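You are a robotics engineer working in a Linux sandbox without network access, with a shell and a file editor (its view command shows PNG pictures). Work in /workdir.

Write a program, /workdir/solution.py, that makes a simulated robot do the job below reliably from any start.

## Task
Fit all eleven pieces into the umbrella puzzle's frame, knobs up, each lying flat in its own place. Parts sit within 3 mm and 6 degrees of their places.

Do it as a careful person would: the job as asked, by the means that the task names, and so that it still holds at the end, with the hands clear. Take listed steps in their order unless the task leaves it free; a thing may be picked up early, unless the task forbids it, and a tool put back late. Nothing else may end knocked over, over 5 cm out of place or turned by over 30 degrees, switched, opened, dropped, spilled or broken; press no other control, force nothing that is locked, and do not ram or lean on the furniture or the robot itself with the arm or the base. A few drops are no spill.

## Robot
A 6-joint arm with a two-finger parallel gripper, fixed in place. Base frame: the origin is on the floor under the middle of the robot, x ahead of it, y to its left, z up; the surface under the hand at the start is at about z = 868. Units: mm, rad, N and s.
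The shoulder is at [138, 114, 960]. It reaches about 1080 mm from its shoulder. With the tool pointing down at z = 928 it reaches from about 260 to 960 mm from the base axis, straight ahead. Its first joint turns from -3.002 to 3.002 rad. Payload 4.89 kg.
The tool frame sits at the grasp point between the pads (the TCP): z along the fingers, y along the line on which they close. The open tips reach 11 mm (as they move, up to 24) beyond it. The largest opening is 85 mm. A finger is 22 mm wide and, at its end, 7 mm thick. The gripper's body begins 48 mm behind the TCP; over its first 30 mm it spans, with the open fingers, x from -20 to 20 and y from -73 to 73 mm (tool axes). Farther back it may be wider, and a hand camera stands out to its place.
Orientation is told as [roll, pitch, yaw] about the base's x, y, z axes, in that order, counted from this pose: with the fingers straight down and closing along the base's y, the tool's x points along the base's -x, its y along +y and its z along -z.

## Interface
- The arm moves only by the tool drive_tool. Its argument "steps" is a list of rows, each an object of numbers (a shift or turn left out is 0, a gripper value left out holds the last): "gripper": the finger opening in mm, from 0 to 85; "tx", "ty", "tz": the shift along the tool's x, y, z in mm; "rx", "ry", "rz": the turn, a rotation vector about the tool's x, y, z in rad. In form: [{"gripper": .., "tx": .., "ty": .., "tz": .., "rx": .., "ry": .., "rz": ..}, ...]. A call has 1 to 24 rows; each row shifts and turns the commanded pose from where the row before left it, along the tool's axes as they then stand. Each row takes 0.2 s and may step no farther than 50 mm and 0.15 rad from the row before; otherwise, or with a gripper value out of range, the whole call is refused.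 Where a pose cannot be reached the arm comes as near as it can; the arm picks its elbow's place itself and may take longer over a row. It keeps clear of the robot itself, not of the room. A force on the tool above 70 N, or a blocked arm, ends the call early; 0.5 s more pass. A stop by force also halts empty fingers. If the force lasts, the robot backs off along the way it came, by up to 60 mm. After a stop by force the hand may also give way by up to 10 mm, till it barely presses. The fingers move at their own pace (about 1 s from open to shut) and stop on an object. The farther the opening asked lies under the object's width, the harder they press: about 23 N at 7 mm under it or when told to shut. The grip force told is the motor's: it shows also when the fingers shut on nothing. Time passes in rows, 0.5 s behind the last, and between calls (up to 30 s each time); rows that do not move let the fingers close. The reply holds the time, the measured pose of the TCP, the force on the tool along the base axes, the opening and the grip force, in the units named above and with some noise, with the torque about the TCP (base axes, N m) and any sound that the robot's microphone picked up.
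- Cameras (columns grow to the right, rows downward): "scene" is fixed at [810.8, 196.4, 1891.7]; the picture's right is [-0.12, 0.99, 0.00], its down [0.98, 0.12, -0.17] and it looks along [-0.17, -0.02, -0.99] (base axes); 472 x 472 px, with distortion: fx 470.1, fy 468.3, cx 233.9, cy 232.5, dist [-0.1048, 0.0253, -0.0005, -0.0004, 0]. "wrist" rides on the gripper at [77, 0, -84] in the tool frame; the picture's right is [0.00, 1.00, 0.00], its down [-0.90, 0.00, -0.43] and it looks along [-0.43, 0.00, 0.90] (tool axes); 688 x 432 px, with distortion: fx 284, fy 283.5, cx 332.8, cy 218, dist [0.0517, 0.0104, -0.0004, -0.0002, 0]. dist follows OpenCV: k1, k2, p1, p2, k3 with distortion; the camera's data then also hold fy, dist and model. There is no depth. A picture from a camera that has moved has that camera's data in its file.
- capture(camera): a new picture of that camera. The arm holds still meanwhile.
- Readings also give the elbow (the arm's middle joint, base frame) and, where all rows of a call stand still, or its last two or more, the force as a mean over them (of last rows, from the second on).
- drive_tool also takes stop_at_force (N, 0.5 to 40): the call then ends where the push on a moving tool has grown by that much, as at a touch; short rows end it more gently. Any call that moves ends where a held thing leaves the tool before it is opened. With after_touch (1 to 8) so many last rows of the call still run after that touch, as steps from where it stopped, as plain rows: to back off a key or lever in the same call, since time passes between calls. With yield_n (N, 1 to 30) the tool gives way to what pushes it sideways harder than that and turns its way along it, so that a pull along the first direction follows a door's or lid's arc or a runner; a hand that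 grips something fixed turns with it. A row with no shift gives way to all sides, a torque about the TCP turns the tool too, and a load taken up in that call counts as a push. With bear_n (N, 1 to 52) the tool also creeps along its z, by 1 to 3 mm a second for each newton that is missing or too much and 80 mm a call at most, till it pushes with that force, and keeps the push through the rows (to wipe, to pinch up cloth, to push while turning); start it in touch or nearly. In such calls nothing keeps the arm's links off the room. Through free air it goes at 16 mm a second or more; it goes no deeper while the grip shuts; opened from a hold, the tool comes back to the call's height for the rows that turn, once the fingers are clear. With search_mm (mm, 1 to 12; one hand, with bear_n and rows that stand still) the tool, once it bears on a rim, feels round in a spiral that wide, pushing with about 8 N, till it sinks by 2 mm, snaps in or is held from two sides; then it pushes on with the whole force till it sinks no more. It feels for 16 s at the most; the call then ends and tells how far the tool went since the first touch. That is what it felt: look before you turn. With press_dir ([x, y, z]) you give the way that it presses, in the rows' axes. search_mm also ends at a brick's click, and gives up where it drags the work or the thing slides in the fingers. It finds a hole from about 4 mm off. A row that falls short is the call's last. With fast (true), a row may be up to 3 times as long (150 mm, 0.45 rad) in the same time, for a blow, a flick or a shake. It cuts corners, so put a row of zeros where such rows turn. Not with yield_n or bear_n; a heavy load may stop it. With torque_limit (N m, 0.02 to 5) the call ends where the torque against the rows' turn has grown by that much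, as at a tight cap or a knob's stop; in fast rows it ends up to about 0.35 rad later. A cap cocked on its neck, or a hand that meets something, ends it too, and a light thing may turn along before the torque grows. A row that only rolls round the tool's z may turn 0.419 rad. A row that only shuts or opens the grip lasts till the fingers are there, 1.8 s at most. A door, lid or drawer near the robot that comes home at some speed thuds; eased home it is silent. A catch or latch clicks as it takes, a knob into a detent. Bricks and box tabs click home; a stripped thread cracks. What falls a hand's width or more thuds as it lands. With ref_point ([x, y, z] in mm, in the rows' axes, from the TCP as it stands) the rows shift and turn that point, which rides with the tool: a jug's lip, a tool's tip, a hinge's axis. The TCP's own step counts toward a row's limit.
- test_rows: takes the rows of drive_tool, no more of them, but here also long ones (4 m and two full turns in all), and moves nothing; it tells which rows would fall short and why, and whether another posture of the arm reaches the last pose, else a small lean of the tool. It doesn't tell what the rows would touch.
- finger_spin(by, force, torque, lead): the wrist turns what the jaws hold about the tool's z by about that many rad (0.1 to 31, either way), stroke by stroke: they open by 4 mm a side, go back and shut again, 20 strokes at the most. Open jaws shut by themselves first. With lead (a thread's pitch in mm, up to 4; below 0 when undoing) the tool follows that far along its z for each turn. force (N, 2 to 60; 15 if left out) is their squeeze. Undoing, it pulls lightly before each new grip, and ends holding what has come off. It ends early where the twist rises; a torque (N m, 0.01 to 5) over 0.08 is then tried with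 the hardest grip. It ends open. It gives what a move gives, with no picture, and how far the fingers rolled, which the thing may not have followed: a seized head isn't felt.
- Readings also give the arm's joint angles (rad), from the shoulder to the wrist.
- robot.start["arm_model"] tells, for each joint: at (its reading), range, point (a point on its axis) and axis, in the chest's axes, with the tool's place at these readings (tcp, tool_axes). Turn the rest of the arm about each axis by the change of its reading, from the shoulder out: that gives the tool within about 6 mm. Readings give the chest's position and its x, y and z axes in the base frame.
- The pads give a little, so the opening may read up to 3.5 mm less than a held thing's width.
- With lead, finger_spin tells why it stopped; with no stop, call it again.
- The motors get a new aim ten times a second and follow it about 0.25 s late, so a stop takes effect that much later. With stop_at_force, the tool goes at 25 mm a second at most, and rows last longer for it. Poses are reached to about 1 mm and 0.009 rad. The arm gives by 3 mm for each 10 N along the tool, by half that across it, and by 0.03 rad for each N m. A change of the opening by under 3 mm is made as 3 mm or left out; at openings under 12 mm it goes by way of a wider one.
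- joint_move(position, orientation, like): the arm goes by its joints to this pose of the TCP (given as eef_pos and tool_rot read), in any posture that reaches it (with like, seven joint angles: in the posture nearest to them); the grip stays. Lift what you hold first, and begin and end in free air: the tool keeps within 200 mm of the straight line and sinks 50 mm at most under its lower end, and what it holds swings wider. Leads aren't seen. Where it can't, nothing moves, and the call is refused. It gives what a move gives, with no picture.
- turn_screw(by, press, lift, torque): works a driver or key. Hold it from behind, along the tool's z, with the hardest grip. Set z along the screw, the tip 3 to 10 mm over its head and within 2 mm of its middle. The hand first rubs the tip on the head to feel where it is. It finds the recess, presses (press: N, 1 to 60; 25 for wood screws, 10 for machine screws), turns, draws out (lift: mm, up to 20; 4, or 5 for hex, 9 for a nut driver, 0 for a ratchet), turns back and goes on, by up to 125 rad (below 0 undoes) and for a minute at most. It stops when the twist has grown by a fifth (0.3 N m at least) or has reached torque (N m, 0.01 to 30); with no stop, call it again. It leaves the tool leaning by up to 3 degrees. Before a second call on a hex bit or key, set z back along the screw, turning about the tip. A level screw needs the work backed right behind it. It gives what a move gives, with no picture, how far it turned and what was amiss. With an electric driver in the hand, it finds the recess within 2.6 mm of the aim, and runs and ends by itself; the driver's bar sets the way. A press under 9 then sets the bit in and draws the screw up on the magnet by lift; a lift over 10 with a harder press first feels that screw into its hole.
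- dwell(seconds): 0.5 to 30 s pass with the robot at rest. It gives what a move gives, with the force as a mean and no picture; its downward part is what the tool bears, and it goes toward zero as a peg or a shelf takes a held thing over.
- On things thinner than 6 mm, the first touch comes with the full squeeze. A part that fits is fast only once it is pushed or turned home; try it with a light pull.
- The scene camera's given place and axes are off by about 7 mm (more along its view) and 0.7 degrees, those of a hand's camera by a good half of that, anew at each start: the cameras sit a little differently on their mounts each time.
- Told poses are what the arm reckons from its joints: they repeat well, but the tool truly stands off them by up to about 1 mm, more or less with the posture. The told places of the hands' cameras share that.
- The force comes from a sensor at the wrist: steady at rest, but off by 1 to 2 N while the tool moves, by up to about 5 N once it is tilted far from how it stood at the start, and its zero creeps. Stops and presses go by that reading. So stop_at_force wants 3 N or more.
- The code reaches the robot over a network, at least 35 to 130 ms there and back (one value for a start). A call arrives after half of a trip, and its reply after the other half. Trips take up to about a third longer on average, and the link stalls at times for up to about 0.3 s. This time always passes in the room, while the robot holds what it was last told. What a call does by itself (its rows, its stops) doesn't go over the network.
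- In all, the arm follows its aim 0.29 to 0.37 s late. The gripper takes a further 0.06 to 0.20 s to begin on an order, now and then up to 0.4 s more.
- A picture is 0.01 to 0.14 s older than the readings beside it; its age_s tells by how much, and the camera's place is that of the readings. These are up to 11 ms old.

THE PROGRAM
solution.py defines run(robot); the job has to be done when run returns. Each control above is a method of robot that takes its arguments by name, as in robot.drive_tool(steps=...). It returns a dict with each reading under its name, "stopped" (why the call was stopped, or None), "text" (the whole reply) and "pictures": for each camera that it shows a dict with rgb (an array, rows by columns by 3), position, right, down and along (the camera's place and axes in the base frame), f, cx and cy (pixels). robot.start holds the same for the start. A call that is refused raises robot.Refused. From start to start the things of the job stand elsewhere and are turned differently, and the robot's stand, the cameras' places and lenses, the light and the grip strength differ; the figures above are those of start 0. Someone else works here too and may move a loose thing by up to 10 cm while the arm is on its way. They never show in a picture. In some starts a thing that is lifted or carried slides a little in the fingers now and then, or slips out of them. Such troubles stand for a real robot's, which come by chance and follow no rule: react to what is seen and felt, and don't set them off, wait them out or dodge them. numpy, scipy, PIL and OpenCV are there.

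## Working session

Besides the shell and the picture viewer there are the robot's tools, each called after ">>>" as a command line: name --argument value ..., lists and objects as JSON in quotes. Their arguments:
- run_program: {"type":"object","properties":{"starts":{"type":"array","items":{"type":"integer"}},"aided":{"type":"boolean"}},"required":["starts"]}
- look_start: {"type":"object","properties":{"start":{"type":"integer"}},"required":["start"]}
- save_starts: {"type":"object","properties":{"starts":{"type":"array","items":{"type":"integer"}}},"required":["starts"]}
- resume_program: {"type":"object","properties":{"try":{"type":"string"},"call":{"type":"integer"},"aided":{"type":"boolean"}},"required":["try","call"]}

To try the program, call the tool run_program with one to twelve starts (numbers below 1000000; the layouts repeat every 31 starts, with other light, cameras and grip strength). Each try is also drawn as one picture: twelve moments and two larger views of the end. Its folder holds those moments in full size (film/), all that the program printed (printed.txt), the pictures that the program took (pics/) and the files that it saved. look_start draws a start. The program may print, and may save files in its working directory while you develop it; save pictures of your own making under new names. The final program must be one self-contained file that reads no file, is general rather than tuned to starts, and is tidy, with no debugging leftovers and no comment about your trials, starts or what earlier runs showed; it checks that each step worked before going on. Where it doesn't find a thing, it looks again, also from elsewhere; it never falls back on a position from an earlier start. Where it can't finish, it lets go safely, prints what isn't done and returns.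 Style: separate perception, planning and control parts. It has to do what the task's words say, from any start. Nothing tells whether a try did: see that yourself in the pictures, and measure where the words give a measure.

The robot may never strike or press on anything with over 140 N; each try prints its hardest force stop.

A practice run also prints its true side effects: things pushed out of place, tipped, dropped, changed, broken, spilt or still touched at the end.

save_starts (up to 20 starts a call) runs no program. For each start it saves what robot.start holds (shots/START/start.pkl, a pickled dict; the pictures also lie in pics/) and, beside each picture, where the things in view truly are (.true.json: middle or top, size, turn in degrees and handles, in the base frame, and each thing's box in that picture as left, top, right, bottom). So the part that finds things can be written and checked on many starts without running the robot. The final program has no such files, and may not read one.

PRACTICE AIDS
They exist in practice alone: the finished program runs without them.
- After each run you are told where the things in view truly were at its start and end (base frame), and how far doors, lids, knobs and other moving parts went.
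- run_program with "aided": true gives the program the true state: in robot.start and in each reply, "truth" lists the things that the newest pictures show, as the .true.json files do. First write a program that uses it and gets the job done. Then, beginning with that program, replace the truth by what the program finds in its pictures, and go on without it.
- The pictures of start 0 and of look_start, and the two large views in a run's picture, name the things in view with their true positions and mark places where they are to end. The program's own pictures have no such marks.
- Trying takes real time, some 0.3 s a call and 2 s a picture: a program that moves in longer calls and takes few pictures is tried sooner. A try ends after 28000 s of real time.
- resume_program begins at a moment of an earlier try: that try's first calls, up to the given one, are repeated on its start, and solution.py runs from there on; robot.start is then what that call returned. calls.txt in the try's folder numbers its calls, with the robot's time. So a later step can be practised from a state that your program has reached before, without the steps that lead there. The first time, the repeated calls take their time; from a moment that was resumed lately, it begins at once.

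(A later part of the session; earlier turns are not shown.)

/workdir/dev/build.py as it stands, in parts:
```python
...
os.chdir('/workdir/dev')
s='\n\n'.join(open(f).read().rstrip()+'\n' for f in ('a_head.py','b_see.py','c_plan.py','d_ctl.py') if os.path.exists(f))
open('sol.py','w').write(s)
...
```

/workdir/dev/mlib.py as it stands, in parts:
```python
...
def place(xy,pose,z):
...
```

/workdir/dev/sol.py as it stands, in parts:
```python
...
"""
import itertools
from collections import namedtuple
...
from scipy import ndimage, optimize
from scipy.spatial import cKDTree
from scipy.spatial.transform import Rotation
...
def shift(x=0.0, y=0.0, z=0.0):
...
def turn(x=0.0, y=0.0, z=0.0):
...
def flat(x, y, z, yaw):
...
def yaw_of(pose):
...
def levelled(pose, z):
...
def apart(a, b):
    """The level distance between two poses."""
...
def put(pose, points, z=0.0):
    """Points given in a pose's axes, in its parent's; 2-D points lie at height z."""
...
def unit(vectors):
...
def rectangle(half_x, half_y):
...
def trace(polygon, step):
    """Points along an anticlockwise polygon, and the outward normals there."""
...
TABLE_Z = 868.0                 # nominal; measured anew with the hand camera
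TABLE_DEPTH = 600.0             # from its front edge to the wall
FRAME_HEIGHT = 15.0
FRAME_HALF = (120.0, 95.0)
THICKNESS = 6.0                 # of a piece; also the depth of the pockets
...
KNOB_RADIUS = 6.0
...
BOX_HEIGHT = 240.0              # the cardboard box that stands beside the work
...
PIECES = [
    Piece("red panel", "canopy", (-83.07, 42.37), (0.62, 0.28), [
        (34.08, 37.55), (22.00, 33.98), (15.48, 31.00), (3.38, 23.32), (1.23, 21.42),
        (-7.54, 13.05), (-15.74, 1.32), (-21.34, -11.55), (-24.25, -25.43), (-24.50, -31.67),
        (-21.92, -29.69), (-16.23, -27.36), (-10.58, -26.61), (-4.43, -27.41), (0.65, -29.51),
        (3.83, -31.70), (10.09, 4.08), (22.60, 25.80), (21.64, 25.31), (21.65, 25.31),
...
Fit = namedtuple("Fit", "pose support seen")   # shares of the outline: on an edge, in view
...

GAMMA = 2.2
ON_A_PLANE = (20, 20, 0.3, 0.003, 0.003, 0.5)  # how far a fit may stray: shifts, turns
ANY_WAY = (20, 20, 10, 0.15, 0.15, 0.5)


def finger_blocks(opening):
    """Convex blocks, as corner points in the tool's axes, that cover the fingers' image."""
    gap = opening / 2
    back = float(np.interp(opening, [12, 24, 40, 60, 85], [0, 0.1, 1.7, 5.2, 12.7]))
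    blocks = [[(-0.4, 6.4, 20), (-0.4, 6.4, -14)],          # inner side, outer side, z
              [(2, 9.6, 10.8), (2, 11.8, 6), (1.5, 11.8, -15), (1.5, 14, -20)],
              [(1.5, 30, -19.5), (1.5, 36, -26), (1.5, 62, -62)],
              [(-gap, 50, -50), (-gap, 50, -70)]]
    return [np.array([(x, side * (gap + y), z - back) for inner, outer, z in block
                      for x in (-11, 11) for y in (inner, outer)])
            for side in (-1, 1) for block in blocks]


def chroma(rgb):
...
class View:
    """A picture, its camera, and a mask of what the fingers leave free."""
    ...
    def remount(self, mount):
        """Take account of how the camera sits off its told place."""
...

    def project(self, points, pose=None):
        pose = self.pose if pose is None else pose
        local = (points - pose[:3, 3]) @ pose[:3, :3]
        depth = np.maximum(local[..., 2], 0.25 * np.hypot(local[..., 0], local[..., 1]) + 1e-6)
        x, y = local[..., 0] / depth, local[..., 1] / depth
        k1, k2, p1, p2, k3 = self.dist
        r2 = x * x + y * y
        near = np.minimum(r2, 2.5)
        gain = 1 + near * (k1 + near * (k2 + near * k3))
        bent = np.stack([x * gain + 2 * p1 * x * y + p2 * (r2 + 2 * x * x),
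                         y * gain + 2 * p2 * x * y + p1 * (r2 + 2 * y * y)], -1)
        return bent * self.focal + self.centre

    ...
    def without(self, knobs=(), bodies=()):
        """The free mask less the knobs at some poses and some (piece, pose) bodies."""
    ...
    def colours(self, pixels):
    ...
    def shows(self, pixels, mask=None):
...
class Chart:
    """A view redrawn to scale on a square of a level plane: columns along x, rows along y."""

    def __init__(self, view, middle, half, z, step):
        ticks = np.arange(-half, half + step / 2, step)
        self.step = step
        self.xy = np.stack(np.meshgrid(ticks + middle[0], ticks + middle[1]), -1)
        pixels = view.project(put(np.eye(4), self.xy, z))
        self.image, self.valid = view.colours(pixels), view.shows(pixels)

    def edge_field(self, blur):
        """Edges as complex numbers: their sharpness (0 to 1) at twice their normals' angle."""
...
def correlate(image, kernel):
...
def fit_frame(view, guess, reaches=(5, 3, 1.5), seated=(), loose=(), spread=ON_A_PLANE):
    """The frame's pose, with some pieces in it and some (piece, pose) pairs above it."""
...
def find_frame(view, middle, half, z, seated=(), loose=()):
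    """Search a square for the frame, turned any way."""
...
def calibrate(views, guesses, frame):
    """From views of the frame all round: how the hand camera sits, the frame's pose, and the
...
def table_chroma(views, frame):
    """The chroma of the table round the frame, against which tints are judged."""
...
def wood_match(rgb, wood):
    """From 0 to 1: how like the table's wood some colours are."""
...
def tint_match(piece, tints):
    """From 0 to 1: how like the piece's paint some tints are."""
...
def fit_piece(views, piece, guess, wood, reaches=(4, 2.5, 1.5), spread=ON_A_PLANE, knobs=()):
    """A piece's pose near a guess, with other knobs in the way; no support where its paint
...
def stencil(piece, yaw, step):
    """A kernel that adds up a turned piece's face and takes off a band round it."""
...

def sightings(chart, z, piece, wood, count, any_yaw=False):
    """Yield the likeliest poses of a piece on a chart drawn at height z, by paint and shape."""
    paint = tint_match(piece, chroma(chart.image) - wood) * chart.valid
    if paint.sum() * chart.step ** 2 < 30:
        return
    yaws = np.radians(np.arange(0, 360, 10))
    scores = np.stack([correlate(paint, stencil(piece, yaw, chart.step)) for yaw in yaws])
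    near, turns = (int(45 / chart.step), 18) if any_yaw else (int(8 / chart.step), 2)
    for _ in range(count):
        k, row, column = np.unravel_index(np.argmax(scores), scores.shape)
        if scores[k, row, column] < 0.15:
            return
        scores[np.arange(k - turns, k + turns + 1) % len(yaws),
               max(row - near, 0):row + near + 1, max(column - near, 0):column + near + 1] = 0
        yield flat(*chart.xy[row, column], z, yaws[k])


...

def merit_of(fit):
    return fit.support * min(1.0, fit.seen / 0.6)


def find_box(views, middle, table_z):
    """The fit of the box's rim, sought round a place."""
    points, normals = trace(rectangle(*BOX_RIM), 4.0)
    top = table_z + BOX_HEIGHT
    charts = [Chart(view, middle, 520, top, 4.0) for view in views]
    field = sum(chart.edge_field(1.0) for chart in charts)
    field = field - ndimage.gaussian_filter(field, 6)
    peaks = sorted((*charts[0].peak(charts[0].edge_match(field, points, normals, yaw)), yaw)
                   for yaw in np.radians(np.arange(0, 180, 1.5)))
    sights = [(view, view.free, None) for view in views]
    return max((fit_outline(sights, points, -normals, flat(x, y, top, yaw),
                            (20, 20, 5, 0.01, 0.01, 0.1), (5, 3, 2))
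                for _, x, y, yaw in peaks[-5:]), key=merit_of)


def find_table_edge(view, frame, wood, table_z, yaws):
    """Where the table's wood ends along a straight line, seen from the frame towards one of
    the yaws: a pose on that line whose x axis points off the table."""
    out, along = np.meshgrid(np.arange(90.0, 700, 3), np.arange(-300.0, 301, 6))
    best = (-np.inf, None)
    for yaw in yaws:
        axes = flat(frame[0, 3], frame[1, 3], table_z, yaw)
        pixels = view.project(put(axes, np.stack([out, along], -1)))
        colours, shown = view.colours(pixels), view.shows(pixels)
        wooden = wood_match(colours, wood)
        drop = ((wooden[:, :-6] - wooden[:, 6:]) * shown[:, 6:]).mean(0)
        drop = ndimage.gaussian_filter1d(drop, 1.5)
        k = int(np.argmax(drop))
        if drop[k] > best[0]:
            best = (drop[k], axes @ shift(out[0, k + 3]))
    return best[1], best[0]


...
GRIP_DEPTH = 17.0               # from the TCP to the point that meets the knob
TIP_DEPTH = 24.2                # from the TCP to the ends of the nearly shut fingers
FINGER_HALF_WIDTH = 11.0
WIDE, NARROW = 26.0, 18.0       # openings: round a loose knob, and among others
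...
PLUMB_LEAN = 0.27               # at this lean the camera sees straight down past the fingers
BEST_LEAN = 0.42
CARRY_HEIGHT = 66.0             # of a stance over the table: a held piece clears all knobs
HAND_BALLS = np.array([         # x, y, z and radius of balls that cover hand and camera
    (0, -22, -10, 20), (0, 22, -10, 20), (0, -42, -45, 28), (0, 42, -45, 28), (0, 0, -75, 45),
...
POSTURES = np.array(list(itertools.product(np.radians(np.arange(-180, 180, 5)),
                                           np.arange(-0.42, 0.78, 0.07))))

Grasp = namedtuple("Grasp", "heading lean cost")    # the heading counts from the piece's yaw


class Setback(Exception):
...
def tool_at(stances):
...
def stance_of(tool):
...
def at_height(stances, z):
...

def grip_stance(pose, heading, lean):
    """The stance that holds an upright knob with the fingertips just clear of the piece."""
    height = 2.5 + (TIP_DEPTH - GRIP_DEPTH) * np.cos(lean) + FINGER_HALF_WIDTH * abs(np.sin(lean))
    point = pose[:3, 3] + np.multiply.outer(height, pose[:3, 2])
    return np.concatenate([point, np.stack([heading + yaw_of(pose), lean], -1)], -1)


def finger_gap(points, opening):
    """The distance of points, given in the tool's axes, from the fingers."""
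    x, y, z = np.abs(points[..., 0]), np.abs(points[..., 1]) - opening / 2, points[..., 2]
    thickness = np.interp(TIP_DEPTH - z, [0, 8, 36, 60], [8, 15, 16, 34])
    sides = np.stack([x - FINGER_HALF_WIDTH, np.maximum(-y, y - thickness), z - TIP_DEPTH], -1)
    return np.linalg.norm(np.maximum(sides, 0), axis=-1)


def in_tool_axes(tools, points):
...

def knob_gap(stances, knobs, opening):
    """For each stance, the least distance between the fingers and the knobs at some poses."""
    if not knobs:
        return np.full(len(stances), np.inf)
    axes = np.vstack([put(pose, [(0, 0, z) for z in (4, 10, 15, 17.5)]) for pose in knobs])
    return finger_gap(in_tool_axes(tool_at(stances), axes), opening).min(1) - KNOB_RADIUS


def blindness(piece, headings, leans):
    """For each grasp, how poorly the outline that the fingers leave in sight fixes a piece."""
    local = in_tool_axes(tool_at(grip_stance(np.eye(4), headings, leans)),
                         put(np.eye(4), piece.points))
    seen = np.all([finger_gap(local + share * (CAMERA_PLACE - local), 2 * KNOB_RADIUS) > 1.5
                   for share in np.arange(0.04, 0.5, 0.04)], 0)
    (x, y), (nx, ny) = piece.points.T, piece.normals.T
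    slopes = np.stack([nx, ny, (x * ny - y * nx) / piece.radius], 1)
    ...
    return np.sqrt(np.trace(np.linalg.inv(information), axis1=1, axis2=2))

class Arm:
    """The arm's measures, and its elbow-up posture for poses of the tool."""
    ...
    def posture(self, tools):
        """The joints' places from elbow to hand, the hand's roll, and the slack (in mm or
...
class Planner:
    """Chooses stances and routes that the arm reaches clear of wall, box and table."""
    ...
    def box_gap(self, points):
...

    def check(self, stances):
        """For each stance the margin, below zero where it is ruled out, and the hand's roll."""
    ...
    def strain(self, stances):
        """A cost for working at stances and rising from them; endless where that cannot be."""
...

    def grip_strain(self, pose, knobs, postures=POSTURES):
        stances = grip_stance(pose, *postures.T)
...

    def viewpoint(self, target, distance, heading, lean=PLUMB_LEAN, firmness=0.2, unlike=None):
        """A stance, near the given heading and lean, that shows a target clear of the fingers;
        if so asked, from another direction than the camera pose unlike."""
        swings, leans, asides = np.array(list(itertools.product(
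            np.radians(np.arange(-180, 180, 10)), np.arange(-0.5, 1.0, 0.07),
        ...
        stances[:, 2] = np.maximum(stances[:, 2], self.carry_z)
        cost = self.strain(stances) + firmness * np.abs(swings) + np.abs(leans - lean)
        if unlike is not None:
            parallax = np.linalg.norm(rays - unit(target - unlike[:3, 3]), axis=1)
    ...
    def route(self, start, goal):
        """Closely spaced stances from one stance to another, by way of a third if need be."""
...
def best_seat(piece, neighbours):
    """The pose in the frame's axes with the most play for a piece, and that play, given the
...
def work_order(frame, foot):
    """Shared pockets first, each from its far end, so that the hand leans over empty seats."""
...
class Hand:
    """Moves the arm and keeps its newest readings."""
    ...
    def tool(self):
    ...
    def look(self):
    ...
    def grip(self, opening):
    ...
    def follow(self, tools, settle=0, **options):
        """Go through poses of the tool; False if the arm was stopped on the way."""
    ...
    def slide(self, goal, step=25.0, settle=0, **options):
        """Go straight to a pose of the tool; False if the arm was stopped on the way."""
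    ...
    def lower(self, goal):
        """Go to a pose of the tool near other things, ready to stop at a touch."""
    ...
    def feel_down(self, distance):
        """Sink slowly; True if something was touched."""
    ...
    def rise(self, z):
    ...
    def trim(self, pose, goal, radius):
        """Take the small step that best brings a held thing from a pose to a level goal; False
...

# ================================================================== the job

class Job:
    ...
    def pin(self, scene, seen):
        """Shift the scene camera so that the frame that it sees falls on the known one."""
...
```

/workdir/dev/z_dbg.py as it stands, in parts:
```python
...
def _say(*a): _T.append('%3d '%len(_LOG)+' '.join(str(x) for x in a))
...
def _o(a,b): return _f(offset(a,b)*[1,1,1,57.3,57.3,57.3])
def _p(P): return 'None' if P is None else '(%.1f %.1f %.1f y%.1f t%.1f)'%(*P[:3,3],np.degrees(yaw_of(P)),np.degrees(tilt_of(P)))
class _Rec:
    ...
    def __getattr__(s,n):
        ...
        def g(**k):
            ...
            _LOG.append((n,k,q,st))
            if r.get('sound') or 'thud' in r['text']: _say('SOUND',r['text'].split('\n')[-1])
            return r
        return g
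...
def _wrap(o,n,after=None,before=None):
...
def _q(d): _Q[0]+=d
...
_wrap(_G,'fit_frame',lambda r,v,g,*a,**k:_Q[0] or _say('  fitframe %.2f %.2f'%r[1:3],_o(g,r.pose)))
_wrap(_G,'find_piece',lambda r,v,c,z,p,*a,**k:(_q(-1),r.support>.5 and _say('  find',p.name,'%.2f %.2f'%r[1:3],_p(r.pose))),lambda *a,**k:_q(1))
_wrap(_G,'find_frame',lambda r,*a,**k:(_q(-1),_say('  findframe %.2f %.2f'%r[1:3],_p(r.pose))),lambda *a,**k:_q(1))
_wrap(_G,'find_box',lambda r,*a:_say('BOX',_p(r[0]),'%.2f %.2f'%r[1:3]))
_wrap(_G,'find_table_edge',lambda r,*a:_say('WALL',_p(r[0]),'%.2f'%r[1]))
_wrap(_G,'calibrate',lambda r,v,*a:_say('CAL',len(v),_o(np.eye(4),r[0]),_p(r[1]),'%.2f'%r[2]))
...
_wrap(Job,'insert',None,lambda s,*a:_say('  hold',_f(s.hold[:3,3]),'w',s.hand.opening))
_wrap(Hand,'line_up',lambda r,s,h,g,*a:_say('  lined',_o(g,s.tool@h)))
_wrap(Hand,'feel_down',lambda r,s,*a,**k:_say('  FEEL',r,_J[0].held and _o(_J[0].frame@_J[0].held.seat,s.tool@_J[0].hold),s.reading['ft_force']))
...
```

View /tmp/m.png

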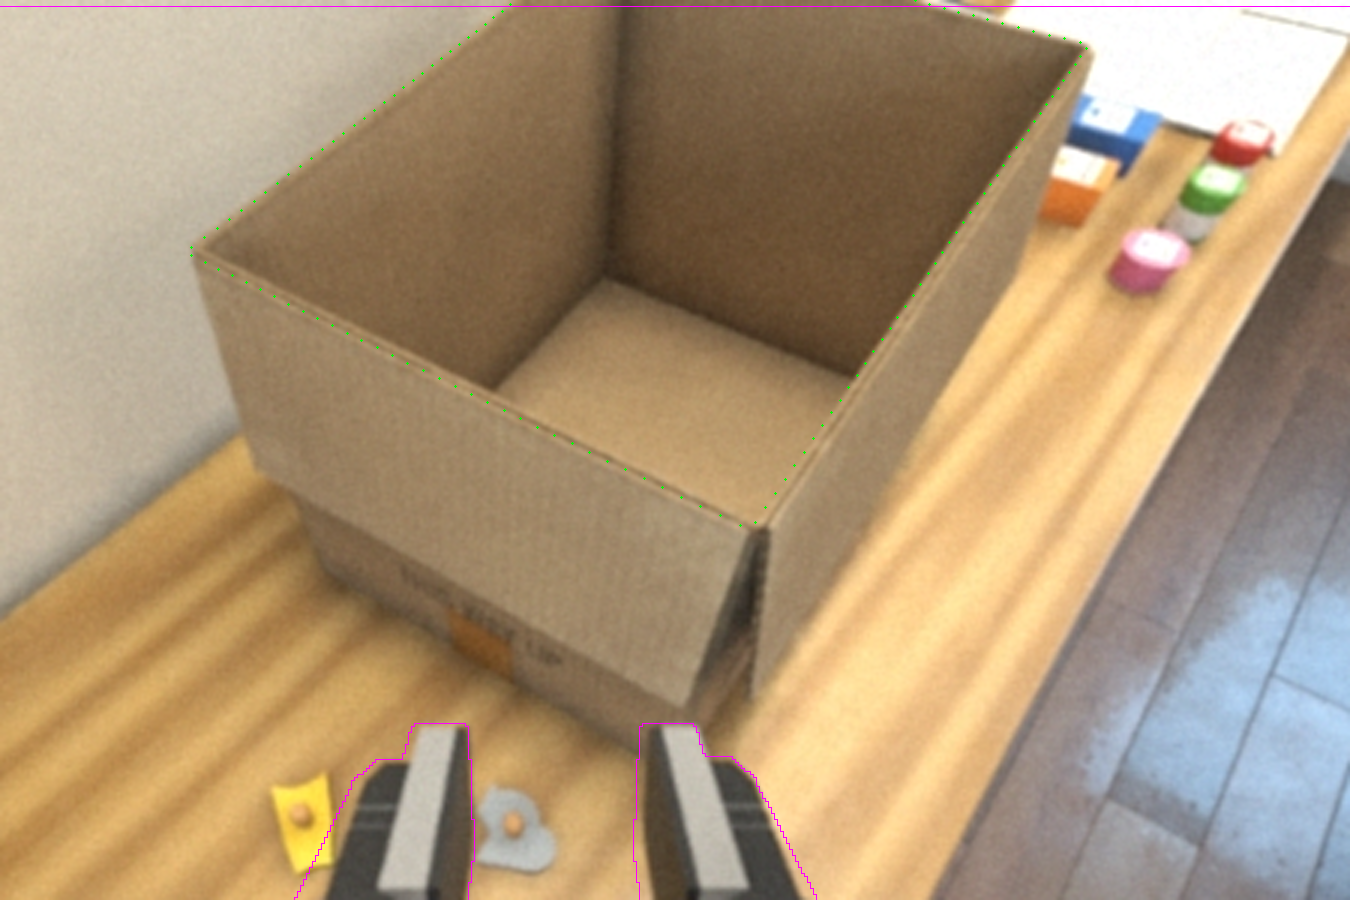

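```bash
cd /workdir/dev && python3 - <<'EOF'
s=open('b_see.py').read()
s=s.replace('''    def project(self, points, pose=None):''','''    def pin(self, seen, known):
        """Move the camera so that a thing seen at one pose falls on its known one."""
        self.pose = known @ np.linalg.inv(seen) @ self.pose

    def project(self, points, pose=None):''')
s=s.replace('''    def __init__(self, view, middle, half, z, step):
        ticks = np.arange(-half, half + step / 2, step)
        self.step = step
''','''    def __init__(self, view, middle, half, z, step, mask=None):
        ticks = np.arange(-half, half + step / 2, step)
        self.z, self.step = z, step
''').replace("view.colours(pixels), view.shows(pixels)\n\n    def edge_field","view.colours(pixels), view.shows(pixels, mask)\n\n    def edge_field")
a=s.index('def sightings'); b=s.index('def find_box')
s=s[:a]+'''def sightings(charts, piece, wood, count, any_yaw=False):
    """Yield the likeliest poses of a piece on charts of one square, by paint and shape."""
    chart = charts[0]
    paint = np.mean([tint_match(piece, chroma(c.image) - wood) * c.valid for c in charts], 0)
    if paint.sum() * chart.step ** 2 < 30:
        return
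    yaws = np.radians(np.arange(0, 360, 10))
    scores = np.stack([correlate(paint, stencil(piece, yaw, chart.step)) for yaw in yaws])
    near, turns = (int(45 / chart.step), 18) if any_yaw else (int(8 / chart.step), 2)
    for _ in range(count):
        k, row, column = np.unravel_index(np.argmax(scores), scores.shape)
        if scores[k, row, column] < 0.15:
            return
        scores[np.arange(k - turns, k + turns + 1) % len(yaws),
               max(row - near, 0):row + near + 1, max(column - near, 0):column + near + 1] = 0
        yield flat(*chart.xy[row, column], chart.z, yaws[k])


def find_piece(view, chart, piece, wood):
    """The best fit of a piece that lies knob up anywhere in a chart's plane."""
    best = NO_FIT
    for guess in sightings([chart], piece, wood, 8):
        fit = fit_piece([view], piece, guess, wood, (5, 3))
        fit = fit_piece([view], piece, levelled(fit.pose, chart.z), wood, (2, 1.5))
        best = max(best, fit, key=merit_of)
        if merit_of(best) > 0.93:
            break
    return best


def locate_piece(views, piece, near, table_z, wood, knobs):
    """From two views, the best fit of a piece near a pose, at any height and maybe tilted."""
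    def guesses():
        yield near
        for height in np.arange(THICKNESS, 32, 5):
            charts = [Chart(view, near[:2, 3], 75, table_z + height, 1.5) for view in views]
            yield from sightings(charts, piece, wood, 3)

    best = NO_FIT
    for guess in guesses():
        fit = fit_piece(views, piece, guess, wood, (5, 3), ANY_WAY, knobs)
        fit = fit_piece(views, piece, fit.pose, wood, (2.5, 1.5), ANY_WAY, knobs)
        best = max(best, fit, key=merit_of)
        if merit_of(best) > 0.88:
            break
    return best


'''+s[b:]
s=s.replace('''def finger_blocks''','''def merit_of(fit):
    return fit.support * min(1.0, fit.seen / 0.6)


def finger_blocks''',1)
s=s.replace("GAMMA = 2.2\n","NO_FIT = Fit(None, 0.0, 0.0)\nGAMMA = 2.2\n")
s=s.replace("ANY_WAY = (20, 20, 10, 0.15, 0.15, 0.5)\n","IN_PLACE = (2, 2, 0.05, 0.001, 0.001, 0.1)\nANY_WAY = (20, 20, 10, 0.15, 0.15, 0.5)\n")
open('b_see.py','w').write(s)

s=open('c_plan.py').read()
a=s.index('def grip_stance'); b=s.index('def finger_gap')
s=s[:a]+'''def grip_stance(pose, heading, lean):
    """The stance that holds a knob with the fingertips just clear of its piece; heading and
    lean count from the piece's own."""
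    height = 2.5 + (TIP_DEPTH - GRIP_DEPTH) * np.cos(lean) + FINGER_HALF_WIDTH * abs(np.sin(lean))
    point = pose[:3, 3] + np.multiply.outer(height, pose[:3, 2])
    heading = heading + yaw_of(pose)
    lean = lean + np.arctan2(pose[:2, 2] @ (np.cos(heading), np.sin(heading)), pose[2, 2])
    return np.concatenate([point, np.stack([heading, lean], -1)], -1)


'''+s[b:]
a=s.index('def knob_gap'); b=s.index('def blindness')
s=s[:a]+'''def clutter_of(frame, knobs):
    """Balls (x, y, z, radius) that stand for the frame's edge and the knobs at some poses."""
    edge = put(frame, trace(rectangle(*FRAME_HALF) - 0, 5.0)[0], 1 - KNOB_RADIUS / 2)
    axes = [put(pose, (0, 0, z)) for pose in knobs for z in (4, 10, 15, 17.5)]
    return np.c_[np.vstack([edge, *axes]), [2.0] * len(edge) + [KNOB_RADIUS] * len(axes)]


def clutter_gap(stances, clutter, opening):
    """For each stance, the least distance between the fingers and the clutter."""
    points = in_tool_axes(tool_at(stances), clutter[:, :3])
    return (finger_gap(points, opening) - clutter[:, 3]).min(1)


'''.replace("trace(rectangle(*FRAME_HALF) - 0, 5.0)[0], 1 - KNOB_RADIUS / 2","trace(rectangle(*FRAME_HALF), 5.0)[0], -2.0")+s[b:]
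a=s.index('    def grip_strain'); b=s.index('    def viewpoint')
s=s[:a]+'''    def grip_cost(self, pose, clutter):
        """For each of the postures, the cost of gripping so a piece that lies at a pose."""
        stances = grip_stance(pose, *POSTURES.T)
        gap = clutter_gap(stances, clutter, NARROW)
        askew = tool_at(stances)[:, :3, 1] @ pose[:3, 2]
        return (self.strain(stances) + np.where(gap > 0.8, 1.5 * np.exp(-gap / 2), np.inf)
                + 60 * askew ** 2)

    def seat_cost(self, piece, seat, clutter):
        """For each of the postures, the cost of holding a piece so at its seat."""
        headings, leans = POSTURES.T
        return (self.grip_cost(seat, clutter) + blindness(piece, headings, leans)
                + 4 * (leans - BEST_LEAN) ** 2)

    def transfer(self, piece, pose, seat, clutter, spots):
        """The grasp for a piece; and, where no one grasp serves well both there and at its
        seat, a pose at one of the spots where it is to be gripped afresh."""
        first, last = self.grip_cost(pose, clutter), self.seat_cost(piece, seat, clutter)
        options = [((first + last).min(), np.argmin(first + last), None)]
        if options[0][0] > first.min() + last.min() + REGRIP_COST:
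            first = first + (POSTURES[:, 1] - BEST_LEAN) ** 2
            for rest, bother in self.rests(pose, spots[:3]):
                there = self.grip_cost(rest, clutter)
                cost = (first + there).min() + (there + last).min() + bother + REGRIP_COST
                options.append((cost, np.argmin(first + there), rest))
        cost, best, rest = min(options, key=lambda option: option[0])
        if not np.isfinite(cost):
            raise Setback("no grasp reaches it")
        return POSTURES[best], rest

    def free_spots(self, piece, frame, taken, ground):
        """Places with room for a piece, the handiest first, amid points known to be table."""
        depth, along = np.meshgrid(np.arange(90, TABLE_DEPTH - piece.radius - 15, 20),
                                   np.arange(-320, 321, 20))
        spots = put(self.back, np.stack([-depth.ravel(), along.ravel()], 1), THICKNESS)
        spots = spots[Delaunay(ground).find_simplex(spots[:, :2]) >= 0]
        beside = np.abs(put(np.linalg.inv(frame), spots)[:, :2]) - FRAME_HALF
        gaps = [np.linalg.norm(np.maximum(beside, 0), axis=1), self.box_gap(spots) - 30]
        gaps += [cKDTree(put(pose, other.points)).query(spots)[0] for other, pose in taken]
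        gap = np.min(gaps, 0) - piece.radius
        reach = np.linalg.norm(spots[:, :2] - self.arm.foot[:2], axis=1)
        cost = (np.maximum(np.abs(reach - 620) - 80, 0) + np.maximum(280 - gaps[1], 0)
                + 0.5 * gaps[0] + 6 * np.maximum(25 - gap, 0))
        return [spots[k] for k in np.argsort(cost) if gap[k] > 4]

    @staticmethod
    def rests(pose, spots):
        """Poses at some spots to which a piece may be taken from a pose, each with a cost."""
        return [(flat(*spot, yaw_of(pose) + swing), 0.01 * rank + 0.05 * abs(swing))
                for rank, spot in enumerate(spots)
                for swing in np.radians(np.arange(-180, 180, 20))]

    def rest_for(self, tool, hold, spots):
        """A pose at one of the spots where a piece, held as it is, can be put down."""
        rests = self.rests(tool @ hold, spots[:40])
        if rests:
            stances = np.array([stance_of(rest @ np.linalg.inv(hold)) for rest, _ in rests])
            cost = self.strain(stances) + [bother for _, bother in rests]
            if np.isfinite(cost.min()):
                return rests[np.argmin(cost)][0]
        raise Setback("there is no room to put it down")

'''+s[b:]
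s=s.replace('''    def viewpoint(self, target, distance, heading, lean=PLUMB_LEAN, firmness=0.2, unlike=None):
        """A stance, near the given heading and lean, that shows a target clear of the fingers;
        if so asked, from another direction than the camera pose unlike."""
''','''    def viewpoint(self, start, target, distance, heading=None, lean=PLUMB_LEAN, unlike=None):
        """A stance, near the given heading and lean, that shows a target clear of the fingers;
        if so asked, from another direction than the camera pose unlike."""
        heading, firmness = (start[3], 0.0) if heading is None else (heading, 0.6)
''')
s=s.replace('''        cost = self.strain(stances) + firmness * np.abs(swings) + np.abs(leans - lean)
''','''        rolls = self.arm.posture(tool_at(np.vstack([start, stances])))[1]
        cost = (self.strain(stances) + firmness * np.abs(swings) + np.abs(leans - lean)
                + 0.15 * np.abs(rolls[1:] - rolls[0]))
''')
s=s.replace('''Grasp = namedtuple("Grasp", "heading lean cost")    # the heading counts from the piece's yaw

''','')
s=s.replace("BEST_LEAN = 0.42\n","BEST_LEAN = 0.42\nREGRIP_COST = 0.5\n")
s=s.replace('''0.07))))



class Setback''','''0.07))))


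class Setback''')
open('c_plan.py','w').write(s)
s=open('a_head.py').read().replace("import cKDTree","import Delaunay, cKDTree"); open('a_head.py','w').write(s)

s=open('d_ctl.py').read()
s=s[:s.index('# ================================================================== the job')].rstrip()+'\n'
open('d_ctl.py','w').write(s)
EOF
cat > e_job.py <<'EOF'
# ================================================================== the job

HOVER = 3.0                     # of a piece's underside over the frame before it goes in
SECOND_TRIES = [(0, 0), (0.35, 0), (-0.2, 0.3), (-0.2, -0.3)]
SWEEP = [(450, 250), (450, 0), (450, -250), (280, -280), (110, -240), (110, 0), (110, 240),
         (280, 280)]            # places on the table: from the wall, and along it from the frame
GOES_PER_PIECE = 6
ROUNDS = 3


class Job:
    """What is known of the table, and the steps of the work."""

    def __init__(self, robot):
        self.robot = robot
        self.hand = Hand(robot)
        self.arm = Arm(robot.start)
        self.planner = None
        self.frame = None
        self.wood = None            # the table's chroma in the hand camera
        self.ground = []            # points (x, y) where things have lain on the table
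        self.loose = {}             # piece: where it was last seen
        self.seated = {}            # piece: its pose in the frame's axes
        self.trail = {piece: [] for piece in PIECES}    # places where it may have been left
        self.held = None            # the piece in the fingers,
        self.hold = None            # its pose in the tool's axes,
        self.first_hold = None      # and that pose when it was gripped

    # ---------------------------------------------------------------- moving about

    def travel(self, stance):
        self.hand.rise(self.planner.carry_z)
        arrived = self.hand.follow(tool_at(self.planner.route(self.hand.stance, stance)), 2)
        if not arrived or np.linalg.norm(self.hand.stance[:3] - stance[:3]) > 8:
            raise Setback("the arm fell short on its way")

    def look_at(self, target, distance, **wishes):
        self.travel(self.planner.viewpoint(self.hand.stance, target, distance, **wishes))
        return self.hand.look()

    def look_twice(self, target, distance, **wishes):
        first = self.look_at(target, distance, **wishes)
        return [first, self.look_at(target, distance, unlike=first.pose, **wishes)]

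    def scene_view(self):
        return View(self.robot.capture(camera="scene")["pictures"]["scene"])

    def others(self, piece):
        """The (piece, pose) pairs of all known pieces but one."""
        poses = {**self.loose, **{other: self.frame @ pose for other, pose in self.seated.items()}}
        return [(other, pose) for other, pose in poses.items() if other is not piece]

    def knobs(self, piece):
        return [pose for _, pose in self.others(piece)]

    def spots(self, piece):
        return self.planner.free_spots(piece, self.frame, self.others(piece), self.ground)

    # ---------------------------------------------------------------- getting to know the table

    def survey(self):
        """Find the frame, the wall and the box, and learn how the hand camera sits."""
        self.hand.rise(TABLE_Z + BOX_HEIGHT + 70)
        self.hand.grip(WIDE)
        scene, seen = self.first_sight()
        self.frame = rough = levelled(seen, TABLE_Z + FRAME_HEIGHT)
        scene.pin(shift(*seen[:3, 3]), shift(*rough[:3, 3]))
        self.planner = Planner(self.arm, find_table_edge(scene, rough))
        box_views = self.seek_box()
        self.seek_frame()
        self.calibrate_hand()
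        if apart(rough, self.frame) < 30:
            scene.pin(shift(*rough[:3, 3]), shift(*self.frame[:3, 3]))
        self.planner.back = find_table_edge(scene, self.frame)
        for view in box_views:
            view.remount(self.hand.mount)
        self.note_box(box_views, self.planner.box[:2, 3])
        self.ground += list(put(self.frame, rectangle(*FRAME_HALF))[:, :2])

    def first_sight(self):
        """The scene camera's view and the frame in it; the arm draws aside if it is hidden."""
        top = TABLE_Z + FRAME_HEIGHT
        start = self.hand.tool
        outward = (start[:3, 3] - self.arm.foot) * (1, 1, 0)
        for swing in (None, 0.0, 0.6, -0.6):
            if swing is not None:
                self.hand.slide(shift(*put(turn(z=swing), 400 * unit(outward)) - outward) @ start)
            scene = self.scene_view()
            middle = put(scene.pose, (0, 0, (top - scene.pose[2, 3]) / scene.pose[2, 2]))
            fit = find_frame(scene, middle, 700, top)
            if merit_of(fit) > 0.8:
                return scene, fit.pose
        raise Setback("the frame is not to be seen")

    def seek_box(self):
        """Look at the table's ends for the box; the views that show it."""
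        back = self.planner.back
        for along in (-480, 480, -600, 600, -360, 360):
            target = put(back, (-TABLE_DEPTH / 2, along, BOX_HEIGHT))
            with contextlib.suppress(Setback):
                views = self.look_twice(target, 480, lean=0.9,
                                        heading=yaw_of(back) - np.copysign(2.0, along))
                if self.note_box(views, target):
                    return views
        raise Setback("the box beside the work is not to be seen")

    def note_box(self, views, middle):
        fit = find_box(views, middle, self.planner.table_z)
        if merit_of(fit) > 0.6:
            self.planner.box = levelled(fit.pose, self.planner.table_z)
        return merit_of(fit) > 0.6

    def seek_frame(self):
        """Find the frame from well above where it last was."""
        view, top = None, self.planner.table_z + FRAME_HEIGHT
        for distance in (380, 320, 450):
            view = self.look_at(self.frame[:3, 3], distance, unlike=view and view.pose)
            fit = find_frame(view, self.frame[:2, 3], 320, top, self.seated, self.in_hand(view))
            if merit_of(fit) > 0.7:
                self.frame = levelled(fit.pose, top)
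                return
        raise Setback("the frame is not to be seen")

    def calibrate_hand(self):
        postures = [(2.5, 0.25), (1.3, 0.55), (0.0, -0.15), (-1.5, 0.15), (-2.6, 0.6)]
        for way in (1, -1, 1):
            bearing = np.arctan2(*(self.frame[:2, 3] - self.arm.foot[:2])[::-1])
            views = [self.look_at(self.frame[:3, 3], 230, heading=bearing + swing, lean=lean)
                     for swing, lean in postures[::way]]
            fits = [fit_frame(view, self.frame, (12, 6, 3, 1.5),
                              spread=(20, 20, 6, 0.02, 0.02, 0.2)) for view in views]
            if min(fit.support for fit in fits) > 0.8:
                mount, frame, error = calibrate(views, [fit.pose for fit in fits], self.frame)
                if error < 0.4:
                    self.hand.mount, self.frame = mount, frame
                    self.wood = table_chroma(views, frame)
                    return
            self.seek_frame()
        raise Setback("the hand camera's views of the frame do not agree")

    # ---------------------------------------------------------------- finding pieces

    def sweep_places(self):
        return [put(self.planner.back, (-depth, along, 0)) for depth, along in SWEEP]

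    def sweep(self):
        """Look the table over until every piece has been seen."""
        for target in self.sweep_places():
            missing = [piece for piece in PIECES if piece not in self.loose]
            if missing:
                with contextlib.suppress(Setback):
                    view = self.look_at(target, 290, heading=yaw_of(self.planner.back))
                    self.note_lying(view, target, missing)

    def note_lying(self, view, middle, pieces):
        """Note those of some pieces that a view shows lying flat on the table."""
        chart = Chart(view, middle, 240, self.planner.table_z + THICKNESS, 2.0)
        for piece in pieces:
            fit = find_piece(view, chart, piece, self.wood)
            if merit_of(fit) > 0.8:
                self.loose[piece] = levelled(fit.pose, chart.z)
                self.ground.append(fit.pose[:2, 3])

    def glimpses(self, view, middle, half, piece, wood, count):
        """Rough poses at which a view shows a piece's paint on the table, bar known pieces."""
        alike = [(other, pose) for other, pose in self.others(piece)
                 if tint_match(piece, other.tint) > 0]
        chart = Chart(view, middle, half, self.planner.table_z + 2 * THICKNESS, 2.5,
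                      view.without(bodies=alike))
        chart.valid &= self.planner.on_table(put(np.eye(4), chart.xy, chart.z))
        return sightings([chart], piece, wood, count, any_yaw=True)

    def search_places(self, piece):
        yield from self.trail[piece][::-1]
        scene = self.scene_view()
        wood = table_chroma([scene], self.frame)
        for pose in self.glimpses(scene, self.frame[:2, 3], 550, piece, wood, 3):
            yield pose[:3, 3]
        yield self.frame[:3, 3]
        yield from self.sweep_places()

    def search(self, piece):
        """Find a piece that is not where it was, however it lies."""
        if self.hand.opening < WIDE - 2:
            self.hand.grip(WIDE)
        for target in self.search_places(piece):
            with contextlib.suppress(Setback):
                view = self.look_at(target, 290)
                for guess in self.glimpses(view, target, 200, piece, self.wood, 2):
                    if self.examine(piece, guess):
                        return
        raise Setback("it is not to be seen")

    def examine(self, piece, guess):
        """Look closely from two sides; False if the piece is not there."""
        views = self.look_twice(guess[:3, 3], 175)
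        if apart(guess, self.frame @ piece.seat) < 10:
            self.pin_to_frame(views)
        return self.note(piece, guess, views)

    def pin_to_frame(self, views):
        for view in views:
            view.pin(self.frame_in(view), self.frame)

    def note(self, piece, guess, views):
        """Measure a piece in two views and note it as seated or loose; False if not seen."""
        knobs = self.knobs(piece)
        fit = locate_piece(views, piece, guess, self.planner.table_z, self.wood, knobs)
        self.loose.pop(piece, None)
        self.seated.pop(piece, None)
        if merit_of(fit) < 0.7:
            return False
        local = np.linalg.inv(self.frame) @ fit.pose
        if lies_in_seat(piece, local):
            fit = fit_piece(views, piece, self.frame @ levelled(local, 0), self.wood, (1.5, 1.5),
                            IN_PLACE, knobs)
            self.seated[piece] = levelled(np.linalg.inv(self.frame) @ fit.pose, 0)
        else:
            self.loose[piece] = settled(piece, fit.pose, self.planner.table_z)
        return True

    # ---------------------------------------------------------------- keeping track

    def in_hand(self, view):
        return [(self.held, view.tool @ self.hold)] if self.held else []

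    def frame_in(self, view):
        """The frame's pose as a view shows it."""
        guess = levelled(self.frame, self.planner.table_z + FRAME_HEIGHT)
        fit = fit_frame(view, guess, seated=self.seated, loose=self.in_hand(view))
        if fit.support < 0.7:
            self.seek_frame()
            raise Setback("the frame was not where it had been")
        return fit.pose

    def check_grip(self):
        if abs(self.hand.opening - 2 * KNOB_RADIUS) > 3.5:
            raise Setback("the knob is not between the fingers")

    def track(self):
        """Measure the held piece and the frame in one picture; the piece's pose."""
        self.check_grip()
        view = self.hand.look()
        fit = fit_piece([view], self.held, view.tool @ self.hold, self.wood, spread=IN_PLACE)
        self.hold = np.linalg.inv(view.tool) @ fit.pose
        self.frame = self.frame_in(view)
        if fit.support < 0.55 or np.linalg.norm((self.hold - self.first_hold)[:3, 3]) > 0.9:
            raise Setback("it has shifted in the fingers")
        return fit.pose

    # ---------------------------------------------------------------- handling a piece

    def pick(self, piece, grasp, clutter):
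        pose = self.loose.pop(piece)
        self.trail[piece] = [pose[:3, 3]]
        stance = grip_stance(pose, *grasp)
        opening = WIDE if clutter_gap(stance[None], clutter, WIDE)[0] > 2 else NARROW
        self.travel(at_height(stance, max(self.planner.carry_z, stance[2] + 35)))
        if abs(self.hand.opening - opening) > 2:
            self.hand.grip(opening)
        fit = fit_piece([self.hand.look()], piece, pose, self.wood, (6, 3, 1.5),
                        (20, 20, *IN_PLACE[2:]), self.knobs(piece))
        if fit.support < 0.7:
            raise Setback("it is not where it was")
        self.hand.lower(tool_at(grip_stance(fit.pose, *grasp)))
        self.hand.grip(0.0)
        self.check_grip()
        self.held, self.hold = piece, np.linalg.inv(self.hand.tool) @ fit.pose
        self.hold[1, 3] = 0
        view = self.hand.look()
        fit = fit_piece([view], piece, view.tool @ self.hold, self.wood, spread=IN_PLACE)
        if fit.support < 0.6:
            self.held = None
            raise Setback("it does not sit in the fingers as it should")
        self.first_hold = self.hold = np.linalg.inv(view.tool) @ fit.pose

    def carry_over(self, pose):
        trail = self.trail[self.held]
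        self.hand.rise(self.planner.carry_z)
        self.check_grip()
        trail += [pose[:3, 3], (trail[-1] + pose[:3, 3]) / 2]
        self.travel(at_height(stance_of(pose @ np.linalg.inv(self.hold)), self.planner.carry_z))
        self.check_grip()
        trail[:] = [pose[:3, 3]]

    def release(self):
        self.held = None
        if self.hand.opening < NARROW - 2:
            self.hand.grip(NARROW)
        self.hand.rise(self.planner.carry_z)

    def set_down(self, rest):
        self.carry_over(rest)
        self.hand.slide(shift(z=8) @ rest @ np.linalg.inv(self.hold), 3.5, stop_at_force=4.0)
        self.hand.feel_down(self.hand.stance[2] - stance_of(rest @ np.linalg.inv(self.hold))[2] + 3)
        self.loose[self.held] = levelled(self.hand.tool @ self.hold, rest[2, 3])
        self.release()

    def insert(self):
        """Line the held piece up over its seat and lower it until it lies on the pocket's floor."""
        piece, lift = self.held, shift(z=THICKNESS + HOVER)
        seat = best_seat(piece, self.seated)[0]
        self.carry_over(self.frame @ seat)
        self.track()
        self.hand.lower(lift @ self.frame @ seat @ np.linalg.inv(self.hold))
        for aside in [(0, 0)] + SECOND_TRIES:
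            for _ in range(6):
                pose = self.track()
                if not self.hand.trim(pose, lift @ self.frame @ shift(*aside) @ seat, piece.radius):
                    break
            self.hand.feel_down(THICKNESS + HOVER + 3)
            height = (np.linalg.inv(self.frame) @ self.hand.tool @ self.hold)[2, 3]
            if height < 2.5:
                return
            self.hand.rise(self.hand.stance[2] + max(THICKNESS + HOVER - height, HOVER))
        raise Setback("it does not go in")

    def fit_in(self, piece):
        """One go at bringing a piece from wherever it is into its seat, or to a handier place."""
        if piece not in self.loose:
            self.search(piece)
        if piece in self.seated:
            return
        clutter = clutter_of(self.frame, self.knobs(piece))
        grasp, rest = self.planner.transfer(piece, self.loose[piece], self.frame @ piece.seat,
                                            clutter, self.spots(piece))
        self.pick(piece, grasp, clutter)
        if rest is not None:
            self.set_down(rest)
            return
        self.insert()
        self.release()
        self.examine(piece, self.frame @ piece.seat)
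        if piece not in self.seated:
            raise Setback("it does not lie flat in its seat")

    def let_go(self):
        """Put down what is held, on a free place if that can be done, and draw back."""
        if self.held and self.hand.opening > 3:
            try:
                self.set_down(self.planner.rest_for(self.hand.tool, self.hold,
                                                    self.spots(self.held)))
            except Setback:
                if self.held and self.hand.opening > 3:
                    self.hand.feel_down(self.hand.stance[2] - self.planner.table_z)
        self.release()

    # ---------------------------------------------------------------- the whole

    def work_on(self, piece):
        for _ in range(GOES_PER_PIECE):
            if piece in self.seated:
                return
            try:
                self.fit_in(piece)
            except Setback as setback:
                print(f"{piece.name}: {setback}")
                self.let_go()

    def inspect(self):
        """Check once more that the seated pieces lie flat in their seats."""
        self.seek_frame()
        views = self.look_twice(self.frame[:3, 3], 240)
        self.pin_to_frame(views)
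        for piece in list(self.seated):
            self.note(piece, self.frame @ piece.seat, views)
            if piece not in self.seated:
                self.examine(piece, self.frame @ piece.seat)

    def do(self):
        self.survey()
        self.sweep()
        for _ in range(ROUNDS):
            for piece in work_order(self.frame, self.arm.foot):
                self.work_on(piece)
            try:
                self.inspect()
            except Setback as setback:
                print(f"last check: {setback}")
                continue
            if len(self.seated) == len(PIECES):
                break
        self.travel(self.planner.viewpoint(self.hand.stance, self.frame[:3, 3], 380))


def run(robot):
    job = Job(robot)
    try:
        job.do()
    except Setback as setback:
        print(f"Stopped: {setback}.")
    left = [piece.name for piece in PIECES if piece not in job.seated]
    print(f"Not in the frame: {', '.join(left)}." if left else "All eleven pieces lie in place.")
EOF
python3 - <<'EOF'
s=open('/workdir/dev/b_see.py').read()
a=s.index('def find_table_edge')
s=s[:a]+'''def find_table_edge(view, frame):
    """Where the table's wood ends along a straight line behind the frame: a pose on that line
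    whose x axis points off the table."""
    wood = table_chroma([view], frame)
    out, along = np.meshgrid(np.arange(90.0, 700, 3), np.arange(-300.0, 301, 6))
    options = []
    for yaw in np.arctan2(frame[1, 3], frame[0, 3]) + np.radians(np.arange(-70, 71)):
        axes = flat(frame[0, 3], frame[1, 3], frame[2, 3] - FRAME_HEIGHT, yaw)
        pixels = view.project(put(axes, np.stack([out, along], -1)))
        wooden = wood_match(view.colours(pixels), wood)
        drop = ((wooden[:, :-6] - wooden[:, 6:]) * view.shows(pixels)[:, 6:]).mean(0)
        drop = ndimage.gaussian_filter1d(drop, 1.5)
        options.append((drop.max(), axes @ shift(out[0, np.argmax(drop) + 3])))
    return max(options, key=lambda option: option[0])[1]


def lies_in_seat(piece, pose):
    """Whether a pose, in the frame's axes, is that of a piece lying flat in its own place."""
    return (apart(pose, piece.seat) < 2 and abs(yaw_of(pose)) < 0.09
            and np.abs(put(pose, piece.outline)[:, 2]).max() < 2)


def settled(piece, pose, table_z):
    """A measured pose, made exactly level where it is that of a piece flat on the table."""
    level = levelled(pose, table_z + THICKNESS)
    return level if np.abs(put(pose, piece.outline)[:, 2] - level[2, 3]).max() < 2 else pose
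'''
open('/workdir/dev/b_see.py','w').write(s)
s=open('/workdir/dev/c_plan.py').read()
s=s.replace('''    def check(self, stances):''','''    def on_table(self, points):
        depth = -put(np.linalg.inv(self.back), points)[..., 0]
        return (depth > 8) & (depth < TABLE_DEPTH) & (self.box_gap(points) > 0)

    def check(self, stances):''')
open('/workdir/dev/c_plan.py','w').write(s)
s=open('/workdir/dev/build.py').read().replace("'d_ctl.py')","'d_ctl.py','e_job.py')"); open('/workdir/dev/build.py','w').write(s)
s=open('/workdir/dev/z_dbg.py').read()
s=s.replace("_say('WALL',_p(r[0]),'%.2f'%r[1])","_say('WALL',_p(r))")
s=s.replace("_wrap(Hand,'line_up',lambda r,s,h,g,*a:_say('  lined',_o(g,s.tool@h)))","""_wrap(Hand,'trim',lambda r,s,p,g,*a:_say('  trim',r,_o(g,p)))
_wrap(_G,'locate_piece',lambda r,v,p,g,*a,**k:(_q(-1),_say('  LOCATE',p.name,'%.2f %.2f'%r[1:3],r.pose is not None and _o(g,r.pose),_p(r.pose))),lambda *a,**k:_q(1))
_wrap(Job,'note',lambda r,s,p,*a:p in s.seated and _say('  SEATED',p.name,_o(p.seat,s.seated[p])))
_wrap(Job,'search',None,lambda s,p:_say('SEARCH',p.name))""")
s=s.replace("lambda r,v,c,z,p,*a,**k:(_q(-1)","lambda r,v,c,p,*a,**k:(_q(-1)")
s=s.replace("if r.get('sound') or 'thud' in r['text']: _say('SOUND',r['text'].split('\\n')[-1])","""for l in r['text'].split('\\n'):
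                if 'sound' in l or 'thud' in l or 'heard' in l: _say('SOUND',l)
            if r['stopped'] and 'as was asked' not in r['stopped']: _say('STOP',r['stopped'])""")
open('/workdir/dev/z_dbg.py','w').write(s)
s=open('/workdir/dev/a_head.py').read().replace("import itertools","import contextlib\nimport itertools"); open('/workdir/dev/a_head.py','w').write(s)
EOF
python3 build.py dbg && python3 -c "import sol" && python3 -m pyflakes sol.py; nproc
```

```text
2
python3.13: No module named pyflakes
```

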